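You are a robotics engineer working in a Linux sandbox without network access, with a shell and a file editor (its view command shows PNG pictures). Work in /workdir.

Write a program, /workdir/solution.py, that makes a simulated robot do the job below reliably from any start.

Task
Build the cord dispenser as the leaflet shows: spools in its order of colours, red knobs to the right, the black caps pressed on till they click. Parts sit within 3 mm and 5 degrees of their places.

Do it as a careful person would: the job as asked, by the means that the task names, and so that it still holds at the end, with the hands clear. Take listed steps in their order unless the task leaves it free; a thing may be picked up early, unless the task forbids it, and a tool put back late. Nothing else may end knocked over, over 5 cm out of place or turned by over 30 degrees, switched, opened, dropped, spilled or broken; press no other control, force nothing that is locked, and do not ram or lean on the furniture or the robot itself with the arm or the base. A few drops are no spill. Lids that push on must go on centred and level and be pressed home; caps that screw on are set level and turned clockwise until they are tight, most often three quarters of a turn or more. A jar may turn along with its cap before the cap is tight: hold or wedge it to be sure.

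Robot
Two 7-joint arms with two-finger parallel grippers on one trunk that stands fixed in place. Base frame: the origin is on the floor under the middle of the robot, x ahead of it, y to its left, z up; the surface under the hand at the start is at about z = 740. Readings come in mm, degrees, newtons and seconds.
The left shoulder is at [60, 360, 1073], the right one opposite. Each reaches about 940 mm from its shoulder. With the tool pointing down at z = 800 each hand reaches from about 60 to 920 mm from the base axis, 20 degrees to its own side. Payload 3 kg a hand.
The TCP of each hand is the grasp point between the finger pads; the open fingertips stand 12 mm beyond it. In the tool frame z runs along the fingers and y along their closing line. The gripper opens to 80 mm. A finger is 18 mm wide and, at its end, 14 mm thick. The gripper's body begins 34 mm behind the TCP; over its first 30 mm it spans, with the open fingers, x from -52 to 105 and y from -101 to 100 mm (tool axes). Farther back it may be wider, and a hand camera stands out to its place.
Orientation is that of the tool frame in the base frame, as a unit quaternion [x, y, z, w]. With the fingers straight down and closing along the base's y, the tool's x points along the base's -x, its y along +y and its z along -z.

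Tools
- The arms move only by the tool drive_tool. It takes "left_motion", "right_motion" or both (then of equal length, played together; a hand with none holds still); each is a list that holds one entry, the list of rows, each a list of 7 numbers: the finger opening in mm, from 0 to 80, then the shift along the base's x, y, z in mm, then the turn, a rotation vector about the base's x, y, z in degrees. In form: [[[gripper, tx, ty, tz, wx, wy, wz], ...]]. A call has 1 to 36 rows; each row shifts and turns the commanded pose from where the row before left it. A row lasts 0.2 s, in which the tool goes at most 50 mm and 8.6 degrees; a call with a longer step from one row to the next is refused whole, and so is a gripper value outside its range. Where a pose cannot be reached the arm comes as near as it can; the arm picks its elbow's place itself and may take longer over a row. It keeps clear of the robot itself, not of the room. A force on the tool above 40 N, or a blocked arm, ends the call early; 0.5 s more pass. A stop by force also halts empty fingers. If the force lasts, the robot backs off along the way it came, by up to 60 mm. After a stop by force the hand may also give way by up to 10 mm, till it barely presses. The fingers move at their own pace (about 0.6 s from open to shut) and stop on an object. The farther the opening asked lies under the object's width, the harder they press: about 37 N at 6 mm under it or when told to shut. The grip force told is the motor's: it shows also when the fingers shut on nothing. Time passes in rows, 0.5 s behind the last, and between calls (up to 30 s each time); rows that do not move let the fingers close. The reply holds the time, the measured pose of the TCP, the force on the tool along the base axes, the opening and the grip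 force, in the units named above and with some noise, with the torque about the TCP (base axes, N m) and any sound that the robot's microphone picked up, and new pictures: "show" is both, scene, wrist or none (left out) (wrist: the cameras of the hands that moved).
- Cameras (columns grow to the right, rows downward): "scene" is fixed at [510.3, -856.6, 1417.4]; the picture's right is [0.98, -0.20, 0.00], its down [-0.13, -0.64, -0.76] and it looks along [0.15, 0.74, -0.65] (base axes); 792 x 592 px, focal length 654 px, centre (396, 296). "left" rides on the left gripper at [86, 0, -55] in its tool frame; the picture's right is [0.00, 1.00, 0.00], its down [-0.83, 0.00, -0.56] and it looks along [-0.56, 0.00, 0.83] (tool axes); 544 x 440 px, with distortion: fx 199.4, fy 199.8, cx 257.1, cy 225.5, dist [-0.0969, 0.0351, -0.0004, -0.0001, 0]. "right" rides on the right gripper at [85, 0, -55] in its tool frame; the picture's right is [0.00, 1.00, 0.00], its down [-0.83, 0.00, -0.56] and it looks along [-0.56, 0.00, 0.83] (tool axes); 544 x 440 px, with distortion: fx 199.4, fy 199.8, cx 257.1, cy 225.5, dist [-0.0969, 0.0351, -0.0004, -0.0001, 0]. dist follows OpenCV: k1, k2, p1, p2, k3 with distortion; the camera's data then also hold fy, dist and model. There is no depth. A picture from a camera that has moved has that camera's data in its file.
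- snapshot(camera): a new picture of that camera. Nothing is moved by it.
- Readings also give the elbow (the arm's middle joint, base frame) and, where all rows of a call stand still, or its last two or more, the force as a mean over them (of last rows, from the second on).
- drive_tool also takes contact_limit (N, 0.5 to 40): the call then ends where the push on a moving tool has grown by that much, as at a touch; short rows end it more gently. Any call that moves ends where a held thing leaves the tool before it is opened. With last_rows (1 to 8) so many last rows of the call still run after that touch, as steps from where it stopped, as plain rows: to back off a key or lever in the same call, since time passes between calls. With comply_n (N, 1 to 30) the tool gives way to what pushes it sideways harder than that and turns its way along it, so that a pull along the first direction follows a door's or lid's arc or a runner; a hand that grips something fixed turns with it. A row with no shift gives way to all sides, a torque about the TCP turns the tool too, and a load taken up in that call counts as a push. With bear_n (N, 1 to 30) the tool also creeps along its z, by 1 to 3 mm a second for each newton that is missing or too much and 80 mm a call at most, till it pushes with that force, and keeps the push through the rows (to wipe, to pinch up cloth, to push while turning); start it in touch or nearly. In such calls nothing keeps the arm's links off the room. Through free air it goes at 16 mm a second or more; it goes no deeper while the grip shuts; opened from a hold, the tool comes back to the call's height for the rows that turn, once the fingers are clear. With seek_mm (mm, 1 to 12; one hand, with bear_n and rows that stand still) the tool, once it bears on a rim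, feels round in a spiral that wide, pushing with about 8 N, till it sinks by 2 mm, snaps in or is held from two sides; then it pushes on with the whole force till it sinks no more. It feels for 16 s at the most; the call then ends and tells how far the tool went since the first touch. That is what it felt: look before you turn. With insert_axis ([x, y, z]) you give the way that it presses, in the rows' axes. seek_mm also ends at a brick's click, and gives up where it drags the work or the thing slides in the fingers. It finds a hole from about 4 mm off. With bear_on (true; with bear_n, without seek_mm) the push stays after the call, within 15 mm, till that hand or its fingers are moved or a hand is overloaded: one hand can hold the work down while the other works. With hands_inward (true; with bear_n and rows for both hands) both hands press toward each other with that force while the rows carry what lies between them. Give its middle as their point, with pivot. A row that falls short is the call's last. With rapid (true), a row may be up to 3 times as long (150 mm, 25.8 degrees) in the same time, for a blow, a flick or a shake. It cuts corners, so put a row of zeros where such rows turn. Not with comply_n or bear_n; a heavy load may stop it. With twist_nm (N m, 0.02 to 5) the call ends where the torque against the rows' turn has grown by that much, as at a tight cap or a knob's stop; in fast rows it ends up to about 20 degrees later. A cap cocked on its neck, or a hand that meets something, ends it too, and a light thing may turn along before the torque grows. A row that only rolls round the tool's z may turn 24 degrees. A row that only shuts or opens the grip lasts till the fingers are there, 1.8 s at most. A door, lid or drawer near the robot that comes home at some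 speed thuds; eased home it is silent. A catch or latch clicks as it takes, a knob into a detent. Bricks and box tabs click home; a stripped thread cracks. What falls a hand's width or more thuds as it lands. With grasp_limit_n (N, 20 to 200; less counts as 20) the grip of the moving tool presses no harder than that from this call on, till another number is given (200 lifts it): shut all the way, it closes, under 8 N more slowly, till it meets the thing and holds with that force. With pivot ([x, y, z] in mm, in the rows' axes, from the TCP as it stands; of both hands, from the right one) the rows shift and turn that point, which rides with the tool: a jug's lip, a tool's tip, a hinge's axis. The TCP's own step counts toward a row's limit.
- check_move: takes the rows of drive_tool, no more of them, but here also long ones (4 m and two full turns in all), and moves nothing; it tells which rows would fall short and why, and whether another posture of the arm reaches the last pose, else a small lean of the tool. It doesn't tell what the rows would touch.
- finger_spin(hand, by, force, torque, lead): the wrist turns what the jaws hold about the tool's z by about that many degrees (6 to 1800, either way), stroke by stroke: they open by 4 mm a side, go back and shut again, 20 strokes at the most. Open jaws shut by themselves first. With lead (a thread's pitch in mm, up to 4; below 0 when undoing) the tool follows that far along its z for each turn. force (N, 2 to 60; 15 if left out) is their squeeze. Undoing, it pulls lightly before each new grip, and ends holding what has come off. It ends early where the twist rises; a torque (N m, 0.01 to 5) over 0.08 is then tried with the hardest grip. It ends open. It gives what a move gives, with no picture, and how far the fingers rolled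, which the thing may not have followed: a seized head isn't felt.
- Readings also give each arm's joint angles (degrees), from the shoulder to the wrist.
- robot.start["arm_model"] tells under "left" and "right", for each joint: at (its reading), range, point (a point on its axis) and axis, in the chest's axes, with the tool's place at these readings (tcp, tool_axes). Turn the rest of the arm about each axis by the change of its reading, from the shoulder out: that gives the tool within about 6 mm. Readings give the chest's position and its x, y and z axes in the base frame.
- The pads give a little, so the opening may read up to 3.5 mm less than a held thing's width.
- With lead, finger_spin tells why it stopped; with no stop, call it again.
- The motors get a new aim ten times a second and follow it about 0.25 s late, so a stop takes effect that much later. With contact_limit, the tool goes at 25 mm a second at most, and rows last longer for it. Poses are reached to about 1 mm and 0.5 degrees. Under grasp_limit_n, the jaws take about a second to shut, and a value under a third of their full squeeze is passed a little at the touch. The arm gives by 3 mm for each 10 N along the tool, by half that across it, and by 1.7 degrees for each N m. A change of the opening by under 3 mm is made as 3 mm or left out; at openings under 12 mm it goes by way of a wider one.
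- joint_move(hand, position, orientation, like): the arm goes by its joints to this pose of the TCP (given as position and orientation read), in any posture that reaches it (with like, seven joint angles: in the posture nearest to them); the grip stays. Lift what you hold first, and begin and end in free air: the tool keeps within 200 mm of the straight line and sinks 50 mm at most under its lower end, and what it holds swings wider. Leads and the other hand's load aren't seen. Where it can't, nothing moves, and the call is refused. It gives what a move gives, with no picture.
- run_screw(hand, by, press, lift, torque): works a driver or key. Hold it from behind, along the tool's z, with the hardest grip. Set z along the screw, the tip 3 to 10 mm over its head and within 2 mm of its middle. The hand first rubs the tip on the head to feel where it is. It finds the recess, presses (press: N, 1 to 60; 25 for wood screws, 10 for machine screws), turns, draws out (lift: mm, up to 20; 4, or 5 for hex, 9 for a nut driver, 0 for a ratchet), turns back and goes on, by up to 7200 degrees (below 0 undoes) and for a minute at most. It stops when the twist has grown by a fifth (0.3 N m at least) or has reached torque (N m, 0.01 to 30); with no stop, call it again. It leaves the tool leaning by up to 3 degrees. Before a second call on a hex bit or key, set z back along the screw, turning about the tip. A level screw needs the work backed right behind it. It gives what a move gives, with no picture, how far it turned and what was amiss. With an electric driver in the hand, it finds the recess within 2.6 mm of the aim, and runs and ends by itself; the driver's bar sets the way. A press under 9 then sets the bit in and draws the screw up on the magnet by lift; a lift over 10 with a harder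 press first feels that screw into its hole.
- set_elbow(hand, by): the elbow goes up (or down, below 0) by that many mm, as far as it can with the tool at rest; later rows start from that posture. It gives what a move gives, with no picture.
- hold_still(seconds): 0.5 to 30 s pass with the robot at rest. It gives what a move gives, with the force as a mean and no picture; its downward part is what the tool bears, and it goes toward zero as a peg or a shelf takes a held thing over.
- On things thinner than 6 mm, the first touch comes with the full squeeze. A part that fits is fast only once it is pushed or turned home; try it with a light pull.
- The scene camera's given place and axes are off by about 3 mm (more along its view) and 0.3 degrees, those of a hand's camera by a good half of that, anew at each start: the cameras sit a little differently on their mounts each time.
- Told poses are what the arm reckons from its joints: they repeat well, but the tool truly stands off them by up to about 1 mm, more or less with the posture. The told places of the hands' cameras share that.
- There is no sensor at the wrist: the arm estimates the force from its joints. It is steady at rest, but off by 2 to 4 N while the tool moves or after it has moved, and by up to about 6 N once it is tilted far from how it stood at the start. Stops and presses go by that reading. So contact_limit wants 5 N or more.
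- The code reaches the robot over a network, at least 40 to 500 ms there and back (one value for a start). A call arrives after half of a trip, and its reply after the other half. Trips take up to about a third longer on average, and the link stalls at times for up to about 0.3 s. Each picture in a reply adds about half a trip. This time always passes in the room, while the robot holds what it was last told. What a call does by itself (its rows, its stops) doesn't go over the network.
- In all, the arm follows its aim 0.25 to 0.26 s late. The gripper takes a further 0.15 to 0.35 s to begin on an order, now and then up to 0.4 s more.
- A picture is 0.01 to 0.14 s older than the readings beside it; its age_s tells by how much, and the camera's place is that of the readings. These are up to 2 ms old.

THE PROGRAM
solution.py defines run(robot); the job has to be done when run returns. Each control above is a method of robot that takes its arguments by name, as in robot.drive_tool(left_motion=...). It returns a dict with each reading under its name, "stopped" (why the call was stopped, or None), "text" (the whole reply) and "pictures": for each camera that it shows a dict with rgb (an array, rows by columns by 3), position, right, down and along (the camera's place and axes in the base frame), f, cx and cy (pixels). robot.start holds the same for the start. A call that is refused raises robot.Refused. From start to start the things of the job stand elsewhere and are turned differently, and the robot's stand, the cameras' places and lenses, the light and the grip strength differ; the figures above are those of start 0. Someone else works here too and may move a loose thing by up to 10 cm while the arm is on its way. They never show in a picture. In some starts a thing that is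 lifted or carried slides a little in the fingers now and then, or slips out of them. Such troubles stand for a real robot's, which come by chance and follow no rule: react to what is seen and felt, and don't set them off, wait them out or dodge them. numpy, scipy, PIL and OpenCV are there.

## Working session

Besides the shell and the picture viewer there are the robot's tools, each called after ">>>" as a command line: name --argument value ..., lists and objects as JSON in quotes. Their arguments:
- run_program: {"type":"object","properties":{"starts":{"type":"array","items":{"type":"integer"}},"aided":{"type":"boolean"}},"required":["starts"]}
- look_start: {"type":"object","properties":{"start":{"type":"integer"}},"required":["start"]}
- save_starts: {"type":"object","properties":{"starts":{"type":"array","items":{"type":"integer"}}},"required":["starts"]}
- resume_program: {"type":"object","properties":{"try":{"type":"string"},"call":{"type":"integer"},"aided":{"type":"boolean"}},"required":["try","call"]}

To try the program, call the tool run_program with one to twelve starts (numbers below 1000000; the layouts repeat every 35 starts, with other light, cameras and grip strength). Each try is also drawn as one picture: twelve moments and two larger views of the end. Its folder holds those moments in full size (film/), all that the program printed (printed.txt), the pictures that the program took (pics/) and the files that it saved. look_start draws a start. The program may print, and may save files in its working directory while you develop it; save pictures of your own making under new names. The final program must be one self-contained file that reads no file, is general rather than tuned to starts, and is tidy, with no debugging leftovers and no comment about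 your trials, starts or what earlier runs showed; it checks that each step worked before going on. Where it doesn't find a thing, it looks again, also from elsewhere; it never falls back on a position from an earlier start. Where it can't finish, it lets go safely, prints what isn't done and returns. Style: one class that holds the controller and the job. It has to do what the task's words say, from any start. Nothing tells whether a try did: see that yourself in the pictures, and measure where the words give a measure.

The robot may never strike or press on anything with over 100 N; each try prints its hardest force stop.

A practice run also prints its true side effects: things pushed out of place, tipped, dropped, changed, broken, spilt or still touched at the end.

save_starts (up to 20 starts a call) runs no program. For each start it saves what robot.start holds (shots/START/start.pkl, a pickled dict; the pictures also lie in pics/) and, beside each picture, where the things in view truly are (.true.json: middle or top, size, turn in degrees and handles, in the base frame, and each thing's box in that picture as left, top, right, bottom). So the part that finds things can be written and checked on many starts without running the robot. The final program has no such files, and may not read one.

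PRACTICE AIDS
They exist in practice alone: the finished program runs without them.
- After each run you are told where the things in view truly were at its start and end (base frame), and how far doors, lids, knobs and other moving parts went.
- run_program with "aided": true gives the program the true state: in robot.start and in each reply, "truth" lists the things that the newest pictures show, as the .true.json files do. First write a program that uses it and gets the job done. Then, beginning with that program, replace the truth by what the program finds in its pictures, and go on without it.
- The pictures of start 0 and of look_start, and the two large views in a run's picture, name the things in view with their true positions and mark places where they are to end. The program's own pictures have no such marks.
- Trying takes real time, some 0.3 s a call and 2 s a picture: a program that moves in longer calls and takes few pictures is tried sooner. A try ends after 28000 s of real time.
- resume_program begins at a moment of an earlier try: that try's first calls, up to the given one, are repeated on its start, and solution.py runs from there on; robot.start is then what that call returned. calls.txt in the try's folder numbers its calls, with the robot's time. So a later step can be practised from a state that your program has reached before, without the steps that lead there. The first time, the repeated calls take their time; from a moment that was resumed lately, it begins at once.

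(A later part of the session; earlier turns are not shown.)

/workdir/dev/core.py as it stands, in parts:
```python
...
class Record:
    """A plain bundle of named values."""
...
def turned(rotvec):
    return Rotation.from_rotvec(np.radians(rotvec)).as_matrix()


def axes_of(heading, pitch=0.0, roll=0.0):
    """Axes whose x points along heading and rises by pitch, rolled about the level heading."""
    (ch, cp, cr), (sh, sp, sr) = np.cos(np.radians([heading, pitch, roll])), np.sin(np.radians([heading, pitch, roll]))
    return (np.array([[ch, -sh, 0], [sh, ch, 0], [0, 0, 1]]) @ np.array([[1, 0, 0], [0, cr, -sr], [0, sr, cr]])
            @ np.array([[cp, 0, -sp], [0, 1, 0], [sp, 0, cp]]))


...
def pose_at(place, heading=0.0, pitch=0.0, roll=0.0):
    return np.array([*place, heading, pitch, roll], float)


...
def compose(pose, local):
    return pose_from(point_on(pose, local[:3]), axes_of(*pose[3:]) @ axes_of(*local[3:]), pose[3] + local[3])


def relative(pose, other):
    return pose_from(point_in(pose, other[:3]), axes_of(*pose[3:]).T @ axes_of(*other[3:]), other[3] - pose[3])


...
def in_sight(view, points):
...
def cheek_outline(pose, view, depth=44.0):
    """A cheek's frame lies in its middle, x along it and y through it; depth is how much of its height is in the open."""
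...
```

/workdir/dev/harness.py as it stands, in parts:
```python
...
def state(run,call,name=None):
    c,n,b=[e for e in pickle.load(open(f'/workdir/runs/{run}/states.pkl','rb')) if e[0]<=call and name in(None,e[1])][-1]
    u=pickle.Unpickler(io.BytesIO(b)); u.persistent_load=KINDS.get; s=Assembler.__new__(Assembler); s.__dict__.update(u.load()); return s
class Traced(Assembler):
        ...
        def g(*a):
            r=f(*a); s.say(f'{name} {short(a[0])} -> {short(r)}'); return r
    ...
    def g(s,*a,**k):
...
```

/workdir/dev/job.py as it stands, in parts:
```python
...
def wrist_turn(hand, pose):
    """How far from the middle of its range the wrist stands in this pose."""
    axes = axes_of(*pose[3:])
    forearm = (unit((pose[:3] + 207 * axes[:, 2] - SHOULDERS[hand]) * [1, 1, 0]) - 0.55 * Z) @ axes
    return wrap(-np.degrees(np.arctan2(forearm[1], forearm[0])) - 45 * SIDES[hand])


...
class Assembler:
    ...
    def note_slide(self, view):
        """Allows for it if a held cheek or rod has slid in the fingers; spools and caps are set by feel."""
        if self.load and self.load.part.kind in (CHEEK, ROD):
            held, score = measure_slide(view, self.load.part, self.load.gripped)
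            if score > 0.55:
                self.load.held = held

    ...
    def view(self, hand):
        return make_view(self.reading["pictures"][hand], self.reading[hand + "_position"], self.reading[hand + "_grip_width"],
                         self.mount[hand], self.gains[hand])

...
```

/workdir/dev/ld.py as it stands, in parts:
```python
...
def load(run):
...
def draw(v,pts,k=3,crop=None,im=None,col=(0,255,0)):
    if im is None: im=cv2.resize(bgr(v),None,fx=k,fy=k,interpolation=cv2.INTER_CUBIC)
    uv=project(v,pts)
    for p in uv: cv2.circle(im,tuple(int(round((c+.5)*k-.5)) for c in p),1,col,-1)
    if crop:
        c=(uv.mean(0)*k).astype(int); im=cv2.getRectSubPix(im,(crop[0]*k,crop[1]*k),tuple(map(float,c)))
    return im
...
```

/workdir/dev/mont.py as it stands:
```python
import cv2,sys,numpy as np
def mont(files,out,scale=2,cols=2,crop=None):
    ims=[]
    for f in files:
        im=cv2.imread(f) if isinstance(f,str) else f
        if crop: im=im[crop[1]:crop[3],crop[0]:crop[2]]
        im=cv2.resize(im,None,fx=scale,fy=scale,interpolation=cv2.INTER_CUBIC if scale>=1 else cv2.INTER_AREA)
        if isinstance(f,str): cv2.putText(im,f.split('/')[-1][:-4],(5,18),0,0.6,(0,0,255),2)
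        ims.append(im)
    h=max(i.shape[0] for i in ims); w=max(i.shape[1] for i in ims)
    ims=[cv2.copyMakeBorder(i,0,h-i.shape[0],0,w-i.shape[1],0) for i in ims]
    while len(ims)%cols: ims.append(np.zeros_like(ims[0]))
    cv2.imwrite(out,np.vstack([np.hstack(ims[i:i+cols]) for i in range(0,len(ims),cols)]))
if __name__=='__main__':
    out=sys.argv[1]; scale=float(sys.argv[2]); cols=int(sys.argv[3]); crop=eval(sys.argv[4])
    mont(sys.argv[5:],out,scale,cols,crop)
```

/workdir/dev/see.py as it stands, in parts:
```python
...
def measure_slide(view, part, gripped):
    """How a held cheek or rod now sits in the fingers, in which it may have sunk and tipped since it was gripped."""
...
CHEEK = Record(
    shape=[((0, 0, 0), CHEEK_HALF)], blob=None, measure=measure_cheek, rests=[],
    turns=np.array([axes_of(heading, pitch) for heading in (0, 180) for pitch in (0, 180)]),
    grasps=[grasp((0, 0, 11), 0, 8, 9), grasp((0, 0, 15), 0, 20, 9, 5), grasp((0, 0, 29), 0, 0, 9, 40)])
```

```bash
cd /workdir; cat dev/harness.py; cat solution.py; cat w/tr.sh; cat dev/ld.py; cat w/hist.py; cat w/why.py; nproc
```

```text
"""Dev only: traces the job, logs views and truth, prints a verdict."""
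import pickle,traceback,functools,time
import job
from job import *
np.set_printoptions(precision=1,suppress=True,linewidth=250)
NAMES=dict(cherry='red',canary='yellow',iris='purple',fern='green',cobalt='blue',tangerine='orange')
def short(a):
    if isinstance(a,Record):
        if hasattr(a,'name'): return a.name[4:]
        if hasattr(a,'cost'): return f'plan({a.hand} {a.grasp.pose} at {a.pose} cost {a.cost:.0f})'
        if hasattr(a,'rgb'): return f'v{getattr(a,"n","")}'
        return '..'
    if isinstance(a,(list,tuple)): return '['+' '.join(map(short,a))+']'
    if callable(a): return getattr(a,'__name__','f')
    if isinstance(a,(float,np.floating)): return f'{a:.2f}'
    return str(a)
TRACED='find_parts read_order set_cheek ease_in bring_plinth set_spool set_rod thread centre_rod set_cap slip_on press_home survey see_plinth plinth_stays cheek_stands locate examine facing_bore fetch close_on note_slide set_down let_go lose recover back_plinth put_finger'.split()
import io
KINDS=dict(SPOOL=SPOOL,CAP=CAP,ROD=ROD,CHEEK=CHEEK)
def dumps(o):
    f=io.BytesIO(); p=pickle.Pickler(f); p.persistent_id=lambda x: next((n for n,k in KINDS.items() if k is x),None); p.dump(o); return f.getvalue()
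def state(run,call,name=None):
    c,n,b=[e for e in pickle.load(open(f'/workdir/runs/{run}/states.pkl','rb')) if e[0]<=call and name in(None,e[1])][-1]
    u=pickle.Unpickler(io.BytesIO(b)); u.persistent_load=KINDS.get; s=Assembler.__new__(Assembler); s.__dict__.update(u.load()); return s
class Traced(Assembler):
    def __init__(s,robot):
        s.f=open('trace.txt','w'); s.depth=0; s.log=[]; s.calls=0; s.truth={}; s.events=[]; s.states=[]; s.last=None
        s.note(robot.start)
        for name in ('measure_slide',):
            setattr(job,name,s.wrapf(name,getattr(job,name)))
        for k in (SPOOL,CAP,ROD,CHEEK): k.measure=s.wrapf('measure',k.measure)
        super().__init__(robot)
    def wrapf(s,name,f):
        def g(*a):
            r=f(*a); s.say(f'{name} {short(a[0])} -> {short(r)}'); return r
        return g
    def say(s,t): s.f.write(f'{s.calls:4d} {getattr(s,"reading",{}).get("time_s",0):6.1f} '+' '*s.depth+t+'\n'); s.f.flush()
    def note(s,r):
        for n in set(t['name'] for t in r.get('truth') or []):
            new=[t for t in r['truth'] if t['name']==n]; old=s.truth.get(n,[])
            if len(new)==1 and len(old)==2: new.append(max(old,key=lambda t:np.linalg.norm(np.subtract(t['centre'],new[0]['centre']))))
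            s.truth[n]=new
    def true_of(s,part,near):
        n={v:k+' cord spool' for k,v in NAMES.items()}[part.colour] if part.kind is SPOOL else 'rod cap' if part.kind is CAP else 'spool rod' if part.kind is ROD else 'dispenser cheek'
        c=point_on(near,(85,0,0)) if part.kind is ROD else near[:3]
        if n not in s.truth: return ''
        t=min(s.truth[n],key=lambda t:distance(np.array(t['centre']),c))
        return f'true-est {point_in(pose_at(c,*near[3:]),t["centre"])} yaw {t["yaw"]} tilt {t["tilt"]}'
    def drive(s,rows,**o):
        s.calls+=1
        try: return super().drive(rows,**o)
        finally:
            r=s.reading; s.note(r); heard=[l for l in r['text'].split('\n') if l.startswith('heard')]
            if r['stopped'] or heard or s.loud: s.say('  '+' '.join(f'{h} {s.measured(h)} F {r[h+"_force"]} w {r[h+"_grip_width"]}' for h in rows)+f' {(r["stopped"] or "")[:70]} {heard or ""}')
    loud=False
    def span(s,left):
        r=super().span(left); s.say(f'span {r:.1f} F {s.reading["left_force"]} {s.reading["right_force"]}'); return r
    def view(s,hand):
        v=super().view(hand); r=s.reading; v.n=len(s.log)
        s.log.append(dict(tag=s.last,h=hand,pic=r['pictures'][hand],read={k:x for k,x in r.items() if k!='pictures'},mount=s.mount[hand].copy(),gains=s.gains[hand],call=s.calls,
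            plinth=None if s.plinth is None else s.plinth.copy(),load=s.load and dict(name=s.load.part.name,held=s.load.held,gripped=s.load.gripped)))
        return v
    def after(s,name,a):
        if name=='see_plinth' and 'dispenser plinth' in s.truth:
            t=s.truth['dispenser plinth'][0]; return f' plinth {s.plinth[:4]} true-est {np.r_[t["centre"][:2],t["yaw"]]-s.plinth[[0,1,3]]} '+' '.join(f'{p.colour} {p.local[:4]}' for p in s.spools.values() if p.local is not None)
        if name=='locate': return f' {a[0].pose} '+s.true_of(a[0],a[0].pose)
        if name in('note_slide','arrive') and s.load: return f' held-gripped {relative(s.load.gripped,s.load.held)} '+s.true_of(s.load.part,compose(s.measured(s.load.hand),s.load.held))
        if name=='close_on': return f' w {s.reading[a[1].hand+"_grip_width"]}'
        return ''
    def verdict(s):
        if not s.truth: return 'no truth'
        for cam in ('scene','left','right'): s.note(s.robot.snapshot(camera=cam))
        t=s.truth['dispenser plinth'][0]; P=pose_at((*t['centre'][:2],768),t['yaw']); out=[]; worst=0; far=0
        def err(t,c,tilt):
            e=point_in(P,t['centre'])-c; return np.linalg.norm(e),e,max(abs(t['tilt']-tilt),abs(wrap(t['yaw']-P[3],90)))
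        for n,c,tilt in [('dispenser cheek',(x,0,13.7),0) for x in (73.5,-73.5)]+[(k+' cord spool',(45.7*i,y,14.3),90) for k,i,y in [('fern',-1,28),('cobalt',0,28),('iris',1,28),('cherry',-1,-28),('tangerine',0,-28),('canary',1,-28)]]+[(n,(x,y,13.8),90) for n,x in (('spool rod',3.8),('rod cap',-89.2)) for y in (28,-28)]:
            d,e,a=min((err(t,c,tilt) for t in s.truth[n]),key=lambda r:r[0]); s.say(f'{n} {e} {a}'); worst=max(worst,d)
            if d>30: far+=1
            elif d>2.4 or a>3: out.append(f'{n} {e} {a:.0f}')
        return f'worst {worst:.1f} far {far} '+'; '.join(out)
def trace(name):
    f=getattr(Assembler,name)
    def g(s,*a,**k):
        if name=='see_plinth' and s.plinth_seen_by==a[0] and not k: return None
        if name in('fetch','bring_plinth','recover','close_on'): s.states.append((s.calls,name,dumps({k:v for k,v in s.__dict__.items() if k not in('robot','f','log','states','reading')})))
        s.say(name+' '+' '.join(map(short,a))); s.depth+=1; last,s.last=s.last,name
        try:
            r=f(s,*a,**k); x=s.after(name,a)
            if x or r is not None: s.say('= '+('' if r is None else short(r))+x)
            return r
        except Setback as e:
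            if not hasattr(e,'told'): e.told=1; s.say(f'SETBACK {e}'); s.events.append(f'{s.calls}:{str(e)[:45]}')
            if len(s.events)>6: raise RuntimeError('too many setbacks')
            raise
        finally: s.depth-=1; s.last=last
    setattr(Traced,name,g)
for n in TRACED: trace(n)
def run(robot,cls=Traced):
    s=cls(robot)
    try: s.build()
    except Exception: s.say(traceback.format_exc()); print('CRASH',traceback.format_exc()[-200:])
    try: v=s.verdict()
    except Exception as e: v=repr(e)
    s.say(f'VERDICT {v} | {s.events}'); print(v[:300],s.events[:6],f'cpu {time.process_time():.0f}')
    pickle.dump(s.log,open('data.pkl','wb')); pickle.dump(s.states,open('states.pkl','wb'))
import sys
sys.path.insert(0,'/workdir/dev')
from harness import run
#!/bin/bash
# tr.sh run from to
awk -v a=${2:-0} -v b=${3:-99999} '$1+0>=a && $1+0<=b' /workdir/runs/$1/trace.txt | grep -v "measure \[\|examine \|plinth_stays v\|= True\|^.\{12\} *= \[ *[0-9]\|note_slide v\|bring_plinth $" | cut -c1-${4:-200}
import pickle,sys,glob,time
sys.path.insert(0,'/workdir/dev')
from job import *
from mont import mont
np.set_printoptions(precision=2,suppress=True,linewidth=200)
def load(run):
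    d=pickle.load(open(f'/workdir/runs/{run}/data.pkl','rb')); gains={}; mounts={}
    for e in d:
        if e['h'] not in gains: gains[e['h']]=white_balance(e['pic'])
        mounts[e['h']]=e['mount']
    for e in d:
        r=e['read']; h=e['h']
        e['v']=make_view(e['pic'],r[h+'_position'],r[h+'_grip_width'],mounts[h],e.get('gains',gains[h])); e['truth']=r.get('truth') or []
    return d
def true(d,name):
    out=[]
    for e in d:
        for t in e['truth']:
            if t['name']==name and not any(np.linalg.norm(np.subtract(t['centre'],o[:3]))<3 for o in out): out.append(pose_at(t['centre'],t['yaw']))
    return out
def bgr(v): return np.ascontiguousarray(np.clip(v.rgb[:,:,::-1]*255,0,255).astype(np.uint8))
def draw(v,pts,k=3,crop=None,im=None,col=(0,255,0)):
    if im is None: im=cv2.resize(bgr(v),None,fx=k,fy=k,interpolation=cv2.INTER_CUBIC)
    uv=project(v,pts)
    for p in uv: cv2.circle(im,tuple(int(round((c+.5)*k-.5)) for c in p),1,col,-1)
    if crop:
        c=(uv.mean(0)*k).astype(int); im=cv2.getRectSubPix(im,(crop[0]*k,crop[1]*k),tuple(map(float,c)))
    return im
S18=[f'018_start{s}' for s in (1,2,4,6,7,8,9,10,11,12,13,15)]
import sys,pickle,numpy as np
d=pickle.load(open(f'/workdir/runs/{sys.argv[1]}/data.pkl','rb'))
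lo,hi=(int(sys.argv[2]),int(sys.argv[3])) if len(sys.argv)>3 else (0,1e9)
seen={}
for i,e in enumerate(d):
    for t in e['read'].get('truth') or []:
        c=np.array(t['centre']); L=seen.setdefault(t['name'],[])
        if not any(np.abs(c-o).max()<1.5 for o in L):
            if L and lo<=e['call']<=hi and (len(sys.argv)<5 or any(k in t['name'] for k in sys.argv[4:])): print(f"v{i} call {e['call']} {t['name']} {c} yaw {t['yaw']} tilt {t['tilt']}")
            L.append(c)
import sys; sys.path.insert(0,'/workdir/dev')
from harness import *
def why(s,part,hand,poses,gs=None):
    names=['spoolboard','rodboard','leaflet','plinth','table']+[p.name for p in s.standing() if p is not part for _ in p.kind.shape]
    ob=s.obstacles(lambda m:m is part)
    for g in gs or part.kind.grasps:
        ways=list(holds(hand,part,poses,g.pose))
        print(' grasp',g.pose,len(ways),'ways')
        for way in sorted(ways,key=lambda w:abs(w[0][5])+abs(w[0][4]))[:2]:
            for h in way:
                hits=[(['palm','cam','back','wrist','f','fu','f','fu'][i],n) for i,b in enumerate(boxes_at(h,hand_shape(g.width+FINGER_ROOM))) for n,o in zip(names,ob) if overlap(b[None],o[None])]
                print('   ',h,f'stretch {stretch(hand,h):.0f} wt {wrist_turn(hand,h):.0f}',hits)
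2
```

```bash
cd /workdir; cat > w/t_rows.py <<'E'
import sys; sys.path.insert(0,'/workdir/dev')
from harness import *
s=state('023_start3',200)
rng=np.random.default_rng(0); worst=0;worstd=0;we=0
for i in range(600):
    h=HANDS[i%2]
    def rp():
        while True:
            p=pose_at((rng.uniform(500,850),rng.uniform(-500,300),rng.uniform(780,1000)),rng.uniform(-180,180),rng.uniform(-55,55),rng.uniform(-8,8))
            if abs(wrist_turn(h,p))<150: return p
    s.aim[h]=rp(); g=rp()
    rows=s.rows(h,[g])
    R=np.array([r for r,_ in rows])
    worst=max(worst,np.linalg.norm(R[:,4:],axis=1).max()); worstd=max(worstd,np.linalg.norm(R[:,1:4],axis=1).max())
    A=axes_of(*s.aim[h][3:])
    for r in R: A=turned(r[4:])@A
    we=max(we,np.abs(A-axes_of(*g[3:])).max(), np.abs(s.aim[h][:3]+R[:,1:4].sum(0)-g[:3]).max())
    if max(abs(wrist_turn(h,p)) for _,p in rows)>165: print('wt',h,s.aim[h],g,max(abs(wrist_turn(h,p)) for _,p in rows))
print(worst,worstd,we)
E
python w/t_rows.py
```

```text
8.261639033009885 39.99845284645109 5.684341886080802e-14
```

>>> run_program --starts '[1,3]' --aided true

```text
start 1: the program ran to its end; ended at 528 s after 168 calls; force stops 0; side effects: none; picture: runs/024_start1/film.png
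truly, at the start (base frame, mm): dispenser plinth middle [747.0, -83.0, 757.0], turned -109.0 degrees; dispenser cheek middle [784.0, -320.0, 781.0], turned -91.0 degrees; dispenser cheek middle [782.0, -400.0, 781.0], turned -91.0 degrees; cherry cord spool middle [767.0, 130.0, 765.0], turned 0.0 degrees; tangerine cord spool middle [705.0, 210.0, 765.0], turned 0.0 degrees; canary cord spool middle [829.0, 130.0, 765.0], turned 0.0 degrees; fern cord spool middle [705.0, 130.0, 765.0], turned 0.0 degrees; cobalt cord spool middle [829.0, 210.0, 765.0], turned 0.0 degrees; iris cord spool middle [767.0, 210.0, 765.0], turned 0.0 degrees; spool rod middle [632.0, -358.0, 767.0], turned 179.0 degrees; spool rod middle [687.0, -359.0, 767.0], turned 179.0 degrees; rod cap middle [644.0, 210.0, 761.0], turned 180.0 degrees; rod cap middle [644.0, 130.0, 761.0], turned 180.0 degrees; spool board middle [740.0, 170.0, 749.0], turned -90.0 degrees; spool pack middle [622.0, 425.0, 759.0], turned -95.0 degrees; spool pack middle [710.0, 425.0, 759.0], turned -84.0 degrees
truly, at the end (base frame, mm): dispenser plinth middle [748.0, -81.0, 757.0], turned -109.0 degrees; dispenser cheek middle [725.0, -152.0, 790.0], turned -109.0 degrees; dispenser cheek middle [782.0, -400.0, 781.0], turned -91.0 degrees; cherry cord spool middle [767.0, 130.0, 765.0], turned 0.0 degrees; tangerine cord spool middle [705.0, 210.0, 765.0], turned 0.0 degrees; canary cord spool middle [829.0, 130.0, 765.0], turned 0.0 degrees; fern cord spool middle [705.0, 130.0, 765.0], turned 0.0 degrees; cobalt cord spool middle [829.0, 210.0, 765.0], turned 0.0 degrees; iris cord spool middle [767.0, 210.0, 765.0], turned 0.0 degrees; spool rod middle [632.0, -358.0, 767.0], turned 179.0 degrees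; spool rod middle [687.0, -359.0, 767.0], turned 179.0 degrees; rod cap middle [644.0, 210.0, 761.0], turned 180.0 degrees; rod cap middle [644.0, 130.0, 761.0], turned 180.0 degrees; rod board middle [728.0, -359.0, 753.0], turned -91.0 degrees; spool board middle [740.0, 170.0, 749.0], turned -90.0 degrees; leaflet middle [1022.0, -102.0, 873.0], turned -90.0 degrees
CRASH /workdir/dev/harness.py", line 93, in g
    if len(s.events)>6: raise RuntimeError('too many setbacks')
                        ^^^^^^^^^^^^^^^^^^^^^^^^^^^^^^^^^^^^^^^
RuntimeError: too many setbacks

worst 343.8 far 11 dispenser cheek [1.1 1.4 8.3] 10 ['34:the cheek does not stand in its slot', '55:the right cheek is not to be found', '77:the right cheek is not to be found', '99:the right cheek is not to be found', '121:the right cheek is not to be found', '143:the right cheek is not to be found'] cpu 100

start 3: the program ran to its end; ended at 555 s after 206 calls; force stops 0; side effects: none; picture: runs/024_start3/film.png
truly, at the start (base frame, mm): dispenser plinth middle [731.0, -216.0, 757.0], turned -86.0 degrees; dispenser cheek middle [797.0, -486.0, 781.0], turned -100.0 degrees; dispenser cheek middle [783.0, -564.0, 781.0], turned -100.0 degrees; cherry cord spool middle [767.0, -20.0, 765.0], turned 0.0 degrees; tangerine cord spool middle [705.0, 60.0, 765.0], turned 0.0 degrees; canary cord spool middle [829.0, -20.0, 765.0], turned 0.0 degrees; fern cord spool middle [705.0, -20.0, 765.0], turned 0.0 degrees; cobalt cord spool middle [829.0, 60.0, 765.0], turned 0.0 degrees; iris cord spool middle [767.0, 60.0, 765.0], turned 0.0 degrees; spool rod middle [642.0, -499.0, 767.0], turned 170.0 degrees; spool rod middle [696.0, -509.0, 767.0], turned 170.0 degrees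; rod cap middle [644.0, 60.0, 761.0], turned 180.0 degrees; rod cap middle [644.0, -20.0, 761.0], turned 180.0 degrees; spool pack middle [622.0, 275.0, 759.0], turned -95.0 degrees; spool board middle [740.0, 20.0, 749.0], turned -90.0 degrees; spool pack middle [710.0, 275.0, 759.0], turned -84.0 degrees
truly, at the end (base frame, mm): dispenser plinth middle [616.0, -173.0, 757.0], turned -88.0 degrees; dispenser cheek middle [619.0, -247.0, 782.0], turned -88.0 degrees; dispenser cheek middle [611.0, -98.0, 790.0], turned -87.0 degrees; cherry cord spool middle [767.0, -20.0, 765.0], turned 0.0 degrees; tangerine cord spool middle [705.0, 60.0, 765.0], turned 0.0 degrees; canary cord spool middle [829.0, -20.0, 765.0], turned 0.0 degrees; fern cord spool middle [705.0, -20.0, 765.0], turned 0.0 degrees; cobalt cord spool middle [829.0, 60.0, 765.0], turned 0.0 degrees; iris cord spool middle [767.0, 60.0, 765.0], turned 0.0 degrees; spool rod middle [642.0, -499.0, 767.0], turned 170.0 degrees; spool rod middle [696.0, -509.0, 767.0], turned 170.0 degrees; rod cap middle [644.0, 60.0, 761.0], turned 180.0 degrees; rod cap middle [644.0, -20.0, 761.0], turned 180.0 degrees; rod board middle [736.0, -515.0, 753.0], turned -100.0 degrees; spool board middle [740.0, 20.0, 749.0], turned -90.0 degrees; spool pack middle [710.0, 275.0, 759.0], turned -84.0 degrees
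CRASH /workdir/dev/harness.py", line 93, in g
    if len(s.events)>6: raise RuntimeError('too many setbacks')
                        ^^^^^^^^^^^^^^^^^^^^^^^^^^^^^^^^^^^^^^^
RuntimeError: too many setbacks

worst 326.0 far 10 dispenser cheek [-1.6 -2.4  8.3] 10 ['30:the cheek does not stand in its slot', '53:the cheek does not stand in its slot', '84:the cheek does not stand in its slot', '111:the cheek does not stand in its slot', '161:the cheek does not stand in its slot', '187:the cheek does not stand in its slot'] cpu 26
```

```bash
cd /workdir; w/tr.sh 024_start1 0 60; w/tr.sh 024_start3 0 60
```

```text
   0    0.0 find_parts 
   0    0.0  survey 0
   3    7.8   = [v0 v1 v2]
   3    7.8 read_order 
   4   16.1 set_cheek right cheek
   4   16.1  see_plinth right
   8   27.7   = [v4 v5 v6] plinth [ 746.9  -82.2  767.9 -108.8] true-est [ 0.1 -0.8 -0.2] 
   8   27.7  fetch right cheek [right left] [[73.5  0.  13.7 90.   0.   0. ]]
   8   27.7   locate right cheek
  10   33.7    =  [ 784.  -319.7  781.9   -0.5    0.     0. ] true-est [ 0.  -0.3 -0.9] yaw -91.0 tilt 0
  10   33.7   close_on right cheek plan(right [ 0.  0. 11.  0.  8.  0.] at [ 784.  -319.7  792.9   -0.5    8.     0. ] cost 15)
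  21   51.7    =  w 8.9
  22   52.9   = right
  23   56.5   measure_slide v9 -> [[ -3.    0.  -10.8   0.  -12.8   0. ] 0.82]
  23   56.5   =  held-gripped [-1.   0.   0.1  0.  -5.2  0. ] true-est [ 0.6 -0.5 -0.8] yaw -108.0 tilt 0
  23   56.5  ease_in right [ 723.6 -152.   792.8  -18.8   12.8    0. ]
  31   73.8  let_go [ 723.1 -151.8  781.6  -18.8    0.     0. ] [73.5  0.  13.7 90.   0.   0. ]
  32   77.5  see_plinth right
  34   83.7   = [v10 v11] plinth [ 747.8  -80.8  767.7 -109.2] true-est [ 0.2 -0.2  0.2] 
  34   83.7  cheek_stands right cheek [v10 v11]
  34   83.7   = False
  34   83.7  SETBACK the cheek does not stand in its slot
  34   83.7 recover 
  36   85.4 set_cheek right cheek
  36   85.4  see_plinth right
  38   91.4   = [v12 v13] plinth [ 747.8  -80.7  767.9 -109.2] true-est [ 0.2 -0.3  0.2] 
  38   91.4  fetch right cheek [right left] [[73.5  0.  13.7 90.   0.   0. ]]
  38   91.4   locate right cheek
  40   96.9    survey 0
  43  106.9     = [v16 v17 v18]
  45  116.8    survey 1
  48  124.8     = [v21 v22 v23]
  50  135.2    survey 2
  53  144.3     = [v26 v27 v28]
  55  154.1    SETBACK the right cheek is not to be found
  55  154.1 recover 
  57  156.2 set_cheek right cheek
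  57  156.2  see_plinth right
  60  164.6   = [v31 v32] plinth [ 747.8  -80.7  767.7 -109.2] true-est [ 0.2 -0.3  0.2] 
  60  164.6  fetch right cheek [right left] [[73.5  0.  13.7 90.   0.   0. ]]
  60  164.6   locate right cheek
  File "/workdir/dev/harness.py", line 88, in g
    r=f(s,*a,**k); x=s.after(name,a)
  File "/workdir/dev/job.py", line 642, in locate
    raise Setback(f"{part.name} is not to be found")
job.Setback: the right cheek is not to be found

During handling of the above exception, another exception occurred:

Traceback (most recent call last):
  File "/workdir/dev/harness.py", line 100, in run
    try: s.build()
         ~~~~~~~^^
  File "/workdir/dev/job.py", line 147, in build
    self.persist(step, *arguments)
    ~~~~~~~~~~~~^^^^^^^^^^^^^^^^^^
  File "/workdir/dev/job.py", line 160, in persist
    return step(*arguments)
  File "/workdir/dev/harness.py", line 88, in g
    r=f(s,*a,**k); x=s.after(name,a)
  File "/workdir/dev/job.py", line 208, in set_cheek
    hand = self.fetch(cheek, ("right", "left"), [cheek.seat])
  File "/workdir/dev/harness.py", line 88, in g
    r=f(s,*a,**k); x=s.after(name,a)
  File "/workdir/dev/job.py", line 728, in fetch
    self.locate(part)
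    ~~~~~~~~~~~^^^^^^
  File "/workdir/dev/harness.py", line 93, in g
    if len(s.events)>6: raise RuntimeError('too many setbacks')
                        ^^^^^^^^^^^^^^^^^^^^^^^^^^^^^^^^^^^^^^^
RuntimeError: too many setbacks

   0    0.0 find_parts 
   0    0.0  survey 0
   3    8.5   = [v0 v1 v2]
   3    8.5 read_order 
   4   16.9 set_cheek right cheek
   4   16.9  see_plinth right
   7   27.4   = [v4 v5 v6] plinth [ 730.8 -215.8  768.1  -85.8] true-est [ 0.2 -0.2 -0.2] 
   7   27.4  fetch right cheek [right left] [[73.5  0.  13.7 90.   0.   0. ]]
   7   27.4   locate right cheek
   9   34.1    =  [ 798.3 -485.4  781.    -9.7    0.     0. ] true-est [-1.2 -0.8  0. ] yaw -100.0 tilt 0
   9   34.1   close_on right cheek plan(right [ 0.  0. 11.  0.  8.  0.] at [ 798.3 -485.4  792.    -9.7    8.     0. ] cost 13)
  18   51.9    =  w 9.0
  19   53.3   = right
  20   57.3   measure_slide v9 -> [[ -2.3   0.  -10.5   0.  -14.4   0. ] 0.82]
  20   57.3   =  held-gripped [-1.2  0.   0.   0.  -6.2  0. ] true-est [-0.1 -0.7  0.9] yaw -86.0 tilt 0
  20   57.3  ease_in right [ 735.9 -289.1  792.5    4.2   14.4    0. ]
  27   70.0  let_go [ 736.2 -289.1  781.8    4.2    0.     0. ] [73.5  0.  13.7 90.   0.   0. ]
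  28   73.5  see_plinth right
  30   80.3   = [v10 v11] plinth [ 730.6 -213.4  768.1  -86.2] true-est [ 0.4 -0.6  0.2] 
  30   80.3  cheek_stands right cheek [v10 v11]
  30   80.3   = False
  30   80.3  SETBACK the cheek does not stand in its slot
  30   80.3 recover 
  32   82.7 set_cheek right cheek
  32   82.7  see_plinth right
  34   89.3   = [v12 v13] plinth [ 730.6 -213.6  768.2  -86.2] true-est [ 0.4 -0.4  0.2] 
  34   89.3  fetch right cheek [right left] [[73.5  0.  13.7 90.   0.   0. ]]
  34   89.3   locate right cheek
  36   94.9    =  [ 736.8 -287.7  787.7    3.6    1.3    0.1] true-est [ 1.2 -0.3  2.3] yaw -86.0 tilt 10
  36   94.9   close_on right cheek plan(right [ 0.  0. 11.  0.  8.  0.] at [ 736.6 -287.8  798.7    3.6    9.3    0.1] cost 13)
  45  113.1    =  w 9.0
  46  114.5   = right
  47  117.2   measure_slide v16 -> [[ -0.1   0.  -10.3   0.   -1.9   0. ] 0.89]
  47  117.2   =  held-gripped [1.  0.  0.1 0.  5.8 0. ] true-est [ 0.1 -0.5  2.3] yaw -86.0 tilt 8
  47  117.2  ease_in right [ 735.2 -287.   792.2    3.8    1.9    0. ]
  50  123.9  let_go [ 735.4 -286.9  781.9    3.8    0.     0. ] [73.5  0.  13.7 90.   0.   0. ]
  51  128.0  see_plinth right
  53  134.6   = [v17 v18] plinth [ 732.3 -212.5  768.1  -86.3] true-est [-0.3 -0.5  0.3] 
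  53  134.6  cheek_stands right cheek [v17 v18]
  53  134.6   = False
  53  134.6  SETBACK the cheek does not stand in its slot
  53  134.6 recover 
  55  136.9 set_cheek right cheek
  55  136.9  see_plinth right
  57  143.6   = [v19 v20] plinth [ 732.2 -212.5  768.2  -86.3] true-est [-0.2 -0.5  0.3] 
  57  143.6  fetch right cheek [right left] [[73.5  0.  13.7 90.   0.   0. ]]
  57  143.6   locate right cheek
  59  150.5    =  [ 735.6 -281.7  783.3    9.3    0.7    0. ] true-est [-2.4 -4.9  6.7] yaw -86.0 tilt 9
  59  150.5   close_on right cheek plan(right [ 0.  0. 11.  0.  8.  0.] at [ 735.5 -281.7  794.3    9.3    8.7    0. ] cost 12)
  File "/workdir/dev/harness.py", line 88, in g
    r=f(s,*a,**k); x=s.after(name,a)
  File "/workdir/dev/job.py", line 762, in close_on
    raise Setback(f"the fingers did not get hold of {part.name}")
job.Setback: the fingers did not get hold of the left cheek

During handling of the above exception, another exception occurred:

Traceback (most recent call last):
  File "/workdir/dev/harness.py", line 100, in run
    try: s.build()
         ~~~~~~~^^
  File "/workdir/dev/job.py", line 147, in build
    self.persist(step, *arguments)
    ~~~~~~~~~~~~^^^^^^^^^^^^^^^^^^
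  File "/workdir/dev/job.py", line 160, in persist
    return step(*arguments)
  File "/workdir/dev/harness.py", line 88, in g
    r=f(s,*a,**k); x=s.after(name,a)
  File "/workdir/dev/job.py", line 208, in set_cheek
    hand = self.fetch(cheek, ("right", "left"), [cheek.seat])
  File "/workdir/dev/harness.py", line 88, in g
    r=f(s,*a,**k); x=s.after(name,a)
  File "/workdir/dev/job.py", line 737, in fetch
    self.pick(part, plan)
    ~~~~~~~~~^^^^^^^^^^^^
  File "/workdir/dev/job.py", line 771, in pick
    self.close_on(part, plan)
    ~~~~~~~~~~~~~^^^^^^^^^^^^
  File "/workdir/dev/harness.py", line 93, in g
    if len(s.events)>6: raise RuntimeError('too many setbacks')
                        ^^^^^^^^^^^^^^^^^^^^^^^^^^^^^^^^^^^^^^^
RuntimeError: too many setbacks
```

```bash
cd /workdir; cat > w/t_slide.py <<'E'
import sys; sys.path.insert(0,'/workdir/dev')
from ld import *
ims=[]
for run in ('024_start1','024_start3'):
    d=load(run); e=d[9]; v=e['v']; L=e['load']
    pose=compose(v.hand,L['gripped'])
    o=cheek_outline(pose,v,61); keep=(o[:,10]>0)&in_sight(v,o[:,:3])
    im=draw(v,o[keep,:3],2)
    held,sc=measure_slide(v,Record(kind=CHEEK),L['gripped'])
    o=cheek_outline(compose(v.hand,held),v,61); keep=(o[:,10]>0)&in_sight(v,o[:,:3])
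    im=draw(v,o[keep,:3],2,im=im,col=(0,0,255))
    ims.append(im[100:880,300:750])
cv2.imwrite('w/a.png',np.hstack(ims))
E
python w/t_slide.py
```

```text
(no output)
```

View /workdir/w/a.png

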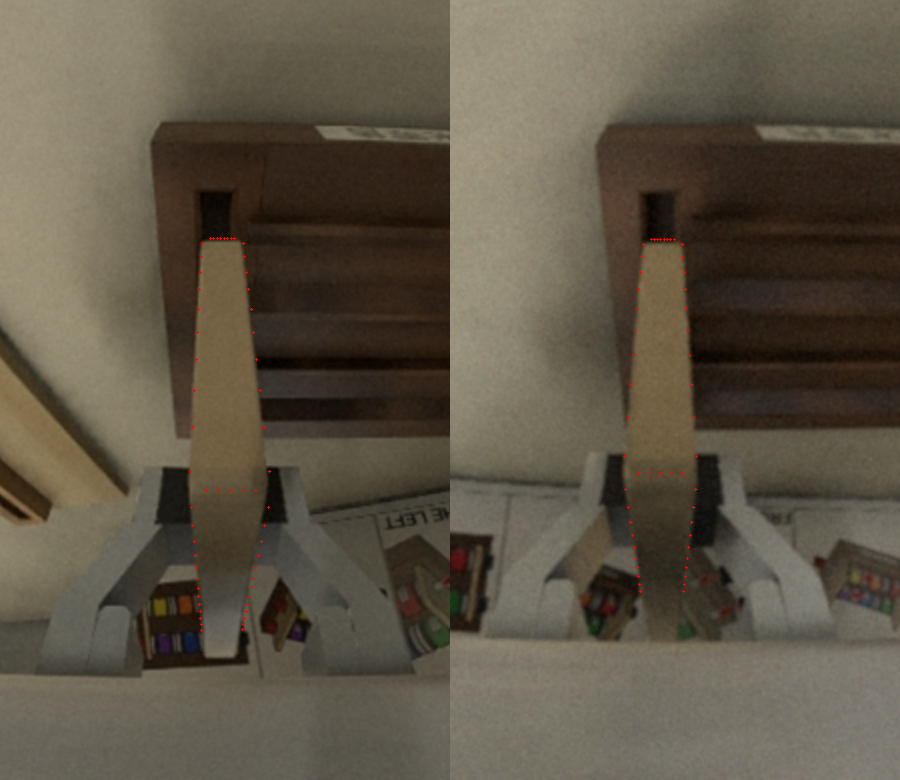

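```bash
cd /workdir; python - <<'E'
import re
p='dev/job.py'; s=open(p).read()
s=s.replace("""            held, score = measure_slide(view, self.load.part, self.load.gripped)
""","""            view.blocks = []
            held, score = measure_slide(view, self.load.part, self.load.gripped)
""")
open(p,'w').write(s)
E
cat > w/t_slide2.py <<'E'
import sys; sys.path.insert(0,'/workdir/dev')
from ld import *
import see
for run in ('024_start1','024_start3'):
    d=load(run)
    for i,e in enumerate(d):
        L=e['load']
        if L and 'cheek' in L['name']:
            v=e['v']
            held,sc=measure_slide(v,Record(kind=CHEEK),L['gripped'])
            print(run,i,relative(L['gripped'],held),sc,[ (t['tilt']) for t in e['truth'] if 'cheek' in t['name']])
E
python w/t_slide2.py; w/tr.sh 024_start3 60 210 | head -70
```

```text
024_start1 9 [ 0.  0.  0.  0. -0.  0.] 0.9508196721311475 [0, 0]
024_start3 9 [0. 0. 0. 0. 0. 0.] 0.9411764705882353 [0, 0]
024_start3 16 [1.67 0.   0.18 0.   9.31 0.  ] 0.9607843137254902 [8, 0]
024_start3 23 [1.63 0.   4.92 0.   8.07 0.  ] 0.9411764705882353 [8, 0]
024_start3 24 [1.   0.   5.02 0.   8.39 0.  ] 0.9411764705882353 [0, 0]
024_start3 25 [1.06 0.   5.63 0.   9.09 0.  ] 0.9607843137254902 [0, 0]
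024_start3 26 [1.67 0.   4.07 0.   8.28 0.  ] 0.803921568627451 [8, 0]
024_start3 33 [-1.16  0.    0.08  0.   -6.18  0.  ] 0.6326530612244898 [6, 0]
024_start3 34 [0. 0. 0. 0. 0. 0.] 0.6226415094339622 [14, 0]
024_start3 35 [-1.43  0.    0.12  0.   -7.66  0.  ] 0.6226415094339622 [14, 0]
024_start3 36 [1.48 0.   4.06 0.   7.91 0.  ] 0.5294117647058824 [5, 0]
024_start3 43 [ 0.  0.  0.  0. -0.  0.] 0.5272727272727272 [9, 0]
024_start3 44 [ 0.  0.  0.  0. -0.  0.] 0.49019607843137253 [17, 0]
024_start3 45 [-1.71  0.    0.14  0.   -8.63  0.  ] 0.660377358490566 [17, 0]
024_start3 46 [-1.31  0.    0.08  0.   -6.61  0.  ] 0.5686274509803921 [9, 0]
024_start3 54 [0. 0. 0. 0. 0. 0.] 0.8113207547169812 [0, 0]
024_start3 61 [1.84 0.   5.76 0.   9.89 0.  ] 0.8979591836734694 [0, 12]
024_start3 62 [ 1.4   0.    6.72  0.   12.17  0.  ] 0.9387755102040817 [0, 4]
024_start3 63 [ 0.94  0.    7.19  0.   10.14  0.  ] 0.8979591836734694 [0, 4]
024_start3 64 [ 2.29  0.    5.39  0.   12.28  0.  ] 0.9215686274509803 [0, 12]
  64  162.8    =  w 9.0
  65  164.3   = right
  66  167.1   = False
  66  167.1  see_plinth right
  68  175.3   = [v24 v25] plinth [ 724.8 -209.1  768.3  -80.6] true-est [ 0.2  0.1 -0.4] 
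  69  178.0   measure_slide v26 -> [[ 0.4  0.  -7.6  0.   0.3  0. ] 0.80]
  69  178.0   =  held-gripped [1.7 0.  4.1 0.  8.3 0. ] true-est [-2.3  0.2  2.7] yaw -80.0 tilt 8
  69  178.0  ease_in right [ 736.4 -281.7  789.6    9.4   -0.3    0. ]
  81  204.7  let_go [ 736.8 -281.6  782.     9.4    0.     0. ] [73.5  0.  13.7 90.   0.   0. ]
  82  208.4  see_plinth right
  84  215.0   = [v27 v28] plinth [ 724.5 -208.4  768.1  -81. ] true-est [-0.5  0.4  0. ] 
  84  215.0  cheek_stands right cheek [v27 v28]
  84  215.0   = False
  84  215.0  SETBACK the cheek does not stand in its slot
  84  215.0 recover 
  86  217.5 set_cheek right cheek
  86  217.5  see_plinth right
  88  224.1   = [v29 v30] plinth [ 724.4 -208.7  768.3  -81.1] true-est [-0.4  0.7  0.1] 
  88  224.1  fetch right cheek [right left] [[73.5  0.  13.7 90.   0.   0. ]]
  88  224.1   locate right cheek
  90  231.0    =  [ 735.6 -273.5  781.1    8.3   -4.1    0.2] true-est [-2.4 -8.3  8.8] yaw -81.0 tilt 10
  90  231.0   close_on right cheek plan(right [ 0.  0. 11.  0.  8.  0.] at [ 736.3 -273.5  792.     8.3    3.9    0.2] cost 10)
 100  250.8    =  w 9.0
 101  252.2   = right
 102  255.1   = False
 102  255.1  see_plinth right
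 104  263.2   = [v34 v35] plinth [ 723.8 -200.5  768.2  -81.7] true-est [ 0.2 -0.5 -0.3] 
 105  265.8   measure_slide v36 -> [[ 0.4  0.  -6.8  0.  -0.1  0. ] 0.53]
 105  265.8   =  held-gripped [0. 0. 0. 0. 0. 0.] true-est [-2.2  0.4  9.5] yaw -82.0 tilt 5
 105  265.8  ease_in right [ 734.5 -273.2  792.6    8.3    8.     0. ]
 108  272.7  let_go [ 734.4 -273.3  781.9    8.3    0.     0. ] [73.5  0.  13.7 90.   0.   0. ]
 109  276.5  see_plinth right
 111  283.5   = [v37 v38] plinth [ 723.7 -199.8  768.1  -81.7] true-est [ 0.3 -0.2 -0.3] 
 111  283.5  cheek_stands right cheek [v37 v38]
 111  283.5   = False
 111  283.5  SETBACK the cheek does not stand in its slot
 111  283.5 recover 
 113  285.8 set_cheek right cheek
 113  285.8  see_plinth right
 115  292.5   = [v39 v40] plinth [ 723.6 -200.   768.1  -81.7] true-est [ 0.4  0.  -0.3] 
 115  292.5  fetch right cheek [right left] [[73.5  0.  13.7 90.   0.   0. ]]
 115  292.5   locate right cheek
 117  299.4    =  [ 733.1 -269.3  785.3    2.7   -0.9    0. ] true-est [-0.4 -4.6  4.7] yaw -82.0 tilt 10
 117  299.4   close_on right cheek plan(right [ 0.  0. 11.  0.  8.  0.] at [ 733.3 -269.3  796.3    2.7    7.1    0. ] cost 12)
 123  313.2    =  w 9.0
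 124  314.6   = right
 125  317.5   = False
 125  317.5  see_plinth right
 127  325.7   = [v44 v45] plinth [ 729.4 -195.4  768.4  -87.2] true-est [-0.4  0.4  0.2] 
 128  328.4   measure_slide v46 -> [[ -2.9   0.  -11.    0.  -14.5   0. ] 0.57]
 128  328.4   =  held-gripped [-1.3  0.   0.1  0.  -6.6  0. ] true-est [ 0.1 -0.2  5.3] yaw -87.0 tilt 9
 128  328.4  ease_in right [ 733.1 -268.8  793.5    2.8   14.5    0. ]
 132  336.7  let_go [ 733.1 -268.8  782.1    2.8    0.     0. ] [73.5  0.  13.7 90.   0.   0. ]
 133  339.7  see_plinth right
 135  346.6   = [v47 v48] plinth [ 729.7 -195.   768.   -87.1] true-est [0.3 0.  0.1] 
 135  346.6  cheek_stands right cheek [v47 v48]
 136  349.3  close_on right cheek plan(right [ 0.  0. 11.  0.  8.  0.] at [ 733.5 -268.4  792.7    2.9    8.     0. ] cost 12)
 140  358.1   =  w 9.0
 142  367.1  set_cheek right cheek
 142  367.1   see_plinth right
 144  373.9    = [v50 v51] plinth [ 612.7 -168.1  768.6  -91.1] true-est [1.3 1.1 1.1] 
 144  373.9   cheek_stands right cheek [v50 v51]
 144  373.9 set_cheek left cheek
 144  373.9  fetch left cheek [right left] [[-73.5   0.   13.7  90.    0.    0. ]]
 144  373.9   locate left cheek
 146  383.1    =  [ 783.3 -564.   780.8  -10.     0.     0. ] true-est [-0.3 -0.   0.2] yaw -100.0 tilt 0
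 146  383.1   close_on left cheek plan(right [ 0.  0. 11.  0.  8.  0.] at [ 783.3 -564.   791.8  -10.     8.     0. ] cost 13)
 152  396.6    =  w 9.0
 153  398.1   = right
 155  409.1   measure_slide v54 -> [[ -6.7   0.  -34.4   0.  -15.4   0. ] 0.80]
```

>>> run_program --starts '[1,3]' --aided true

```text
start 1: the program ran to its end; ended at 982 s after 354 calls; force stops 0; side effects: cd rod1 is still touched; picture: runs/025_start1/film.png
truly, at the start (base frame, mm): dispenser plinth middle [747.0, -83.0, 757.0], turned -109.0 degrees; dispenser cheek middle [784.0, -320.0, 781.0], turned -91.0 degrees; dispenser cheek middle [782.0, -400.0, 781.0], turned -91.0 degrees; cherry cord spool middle [767.0, 130.0, 765.0], turned 0.0 degrees; tangerine cord spool middle [705.0, 210.0, 765.0], turned 0.0 degrees; canary cord spool middle [829.0, 130.0, 765.0], turned 0.0 degrees; fern cord spool middle [705.0, 130.0, 765.0], turned 0.0 degrees; cobalt cord spool middle [829.0, 210.0, 765.0], turned 0.0 degrees; iris cord spool middle [767.0, 210.0, 765.0], turned 0.0 degrees; spool rod middle [632.0, -358.0, 767.0], turned 179.0 degrees; spool rod middle [687.0, -359.0, 767.0], turned 179.0 degrees; rod cap middle [644.0, 210.0, 761.0], turned 180.0 degrees; rod cap middle [644.0, 130.0, 761.0], turned 180.0 degrees; spool board middle [740.0, 170.0, 749.0], turned -90.0 degrees; spool pack middle [622.0, 425.0, 759.0], turned -95.0 degrees; spool pack middle [710.0, 425.0, 759.0], turned -84.0 degrees
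truly, at the end (base frame, mm): dispenser plinth middle [679.0, -34.0, 757.0], turned -91.0 degrees; dispenser cheek middle [677.0, -109.0, 782.0], turned -91.0 degrees; dispenser cheek middle [681.0, 40.0, 782.0], turned -91.0 degrees; cherry cord spool middle [652.0, 12.0, 782.0], turned -1.0 degrees; tangerine cord spool middle [651.0, -34.0, 782.0], turned -1.0 degrees; canary cord spool middle [650.0, -81.0, 782.0], turned -3.0 degrees; fern cord spool middle [708.0, 11.0, 782.0], turned -1.0 degrees; cobalt cord spool middle [707.0, -36.0, 782.0], turned -1.0 degrees; iris cord spool middle [707.0, -81.0, 782.0], turned -1.0 degrees; spool rod middle [647.0, -245.0, 783.0], turned 179.0 degrees; spool rod middle [687.0, -359.0, 767.0], turned 179.0 degrees; rod cap middle [648.0, 207.0, 761.0], turned 1.0 degrees; rod cap middle [650.0, 129.0, 761.0], turned 1.0 degrees; rod board middle [728.0, -359.0, 753.0], turned -91.0 degrees; spool board middle [743.0, 170.0, 749.0], turned -89.0 degrees; spool pack middle [622.0, 425.0, 759.0], turned -95.0 degrees
CRASH /workdir/dev/harness.py", line 93, in g
    if len(s.events)>6: raise RuntimeError('too many setbacks')
                        ^^^^^^^^^^^^^^^^^^^^^^^^^^^^^^^^^^^^^^^
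RuntimeError: too many setbacks

worst 215.2 far 4  ['202:the plinth has been moved', '224:the plinth has been moved', '249:the plinth has been moved', '274:the plinth has been moved', '299:the plinth has been moved', '328:the plinth has been moved'] cpu 82

start 3: the program ran to its end; ended at 1110 s after 381 calls; force stops 1, the hardest at 40 N; side effects: cd rod1 is still touched; picture: runs/025_start3/film.png
truly, at the start (base frame, mm): dispenser plinth middle [731.0, -216.0, 757.0], turned -86.0 degrees; dispenser cheek middle [797.0, -486.0, 781.0], turned -100.0 degrees; dispenser cheek middle [783.0, -564.0, 781.0], turned -100.0 degrees; cherry cord spool middle [767.0, -20.0, 765.0], turned 0.0 degrees; tangerine cord spool middle [705.0, 60.0, 765.0], turned 0.0 degrees; canary cord spool middle [829.0, -20.0, 765.0], turned 0.0 degrees; fern cord spool middle [705.0, -20.0, 765.0], turned 0.0 degrees; cobalt cord spool middle [829.0, 60.0, 765.0], turned 0.0 degrees; iris cord spool middle [767.0, 60.0, 765.0], turned 0.0 degrees; spool rod middle [642.0, -499.0, 767.0], turned 170.0 degrees; spool rod middle [696.0, -509.0, 767.0], turned 170.0 degrees; rod cap middle [644.0, 60.0, 761.0], turned 180.0 degrees; rod cap middle [644.0, -20.0, 761.0], turned 180.0 degrees; spool pack middle [622.0, 275.0, 759.0], turned -95.0 degrees; spool board middle [740.0, 20.0, 749.0], turned -90.0 degrees; spool pack middle [710.0, 275.0, 759.0], turned -84.0 degrees
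truly, at the end (base frame, mm): dispenser plinth middle [616.0, -167.0, 757.0], turned -91.0 degrees; dispenser cheek middle [615.0, -242.0, 782.0], turned -91.0 degrees; dispenser cheek middle [617.0, -93.0, 782.0], turned -91.0 degrees; cherry cord spool middle [589.0, -120.0, 782.0], turned -1.0 degrees; tangerine cord spool middle [587.0, -167.0, 782.0], turned -1.0 degrees; canary cord spool middle [588.0, -214.0, 782.0], turned -1.0 degrees; fern cord spool middle [645.0, -122.0, 782.0], turned -1.0 degrees; cobalt cord spool middle [644.0, -169.0, 782.0], turned -1.0 degrees; iris cord spool middle [644.0, -215.0, 782.0], turned -1.0 degrees; spool rod middle [583.0, -377.0, 782.0], turned 0.0 degrees; spool rod middle [696.0, -509.0, 767.0], turned 170.0 degrees; rod cap middle [652.0, -21.0, 761.0], turned 180.0 degrees; rod board middle [736.0, -515.0, 753.0], turned -100.0 degrees; spool board middle [748.0, 18.0, 749.0], turned -90.0 degrees; calculator middle [350.0, -730.0, 810.0], turned 174.0 degrees; spool pack middle [710.0, 275.0, 759.0], turned -84.0 degrees
CRASH /workdir/dev/harness.py", line 93, in g
    if len(s.events)>6: raise RuntimeError('too many setbacks')
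                        ^^^^^^^^^^^^^^^^^^^^^^^^^^^^^^^^^^^^^^^
RuntimeError: too many setbacks

worst 214.5 far 4  ['202:the left hand was stopped: stopped in row 1 (', '256:the plinth has been moved', '281:the plinth has been moved', '306:the plinth has been moved', '329:the plinth has been moved', '353:the plinth has been moved'] cpu 64
```

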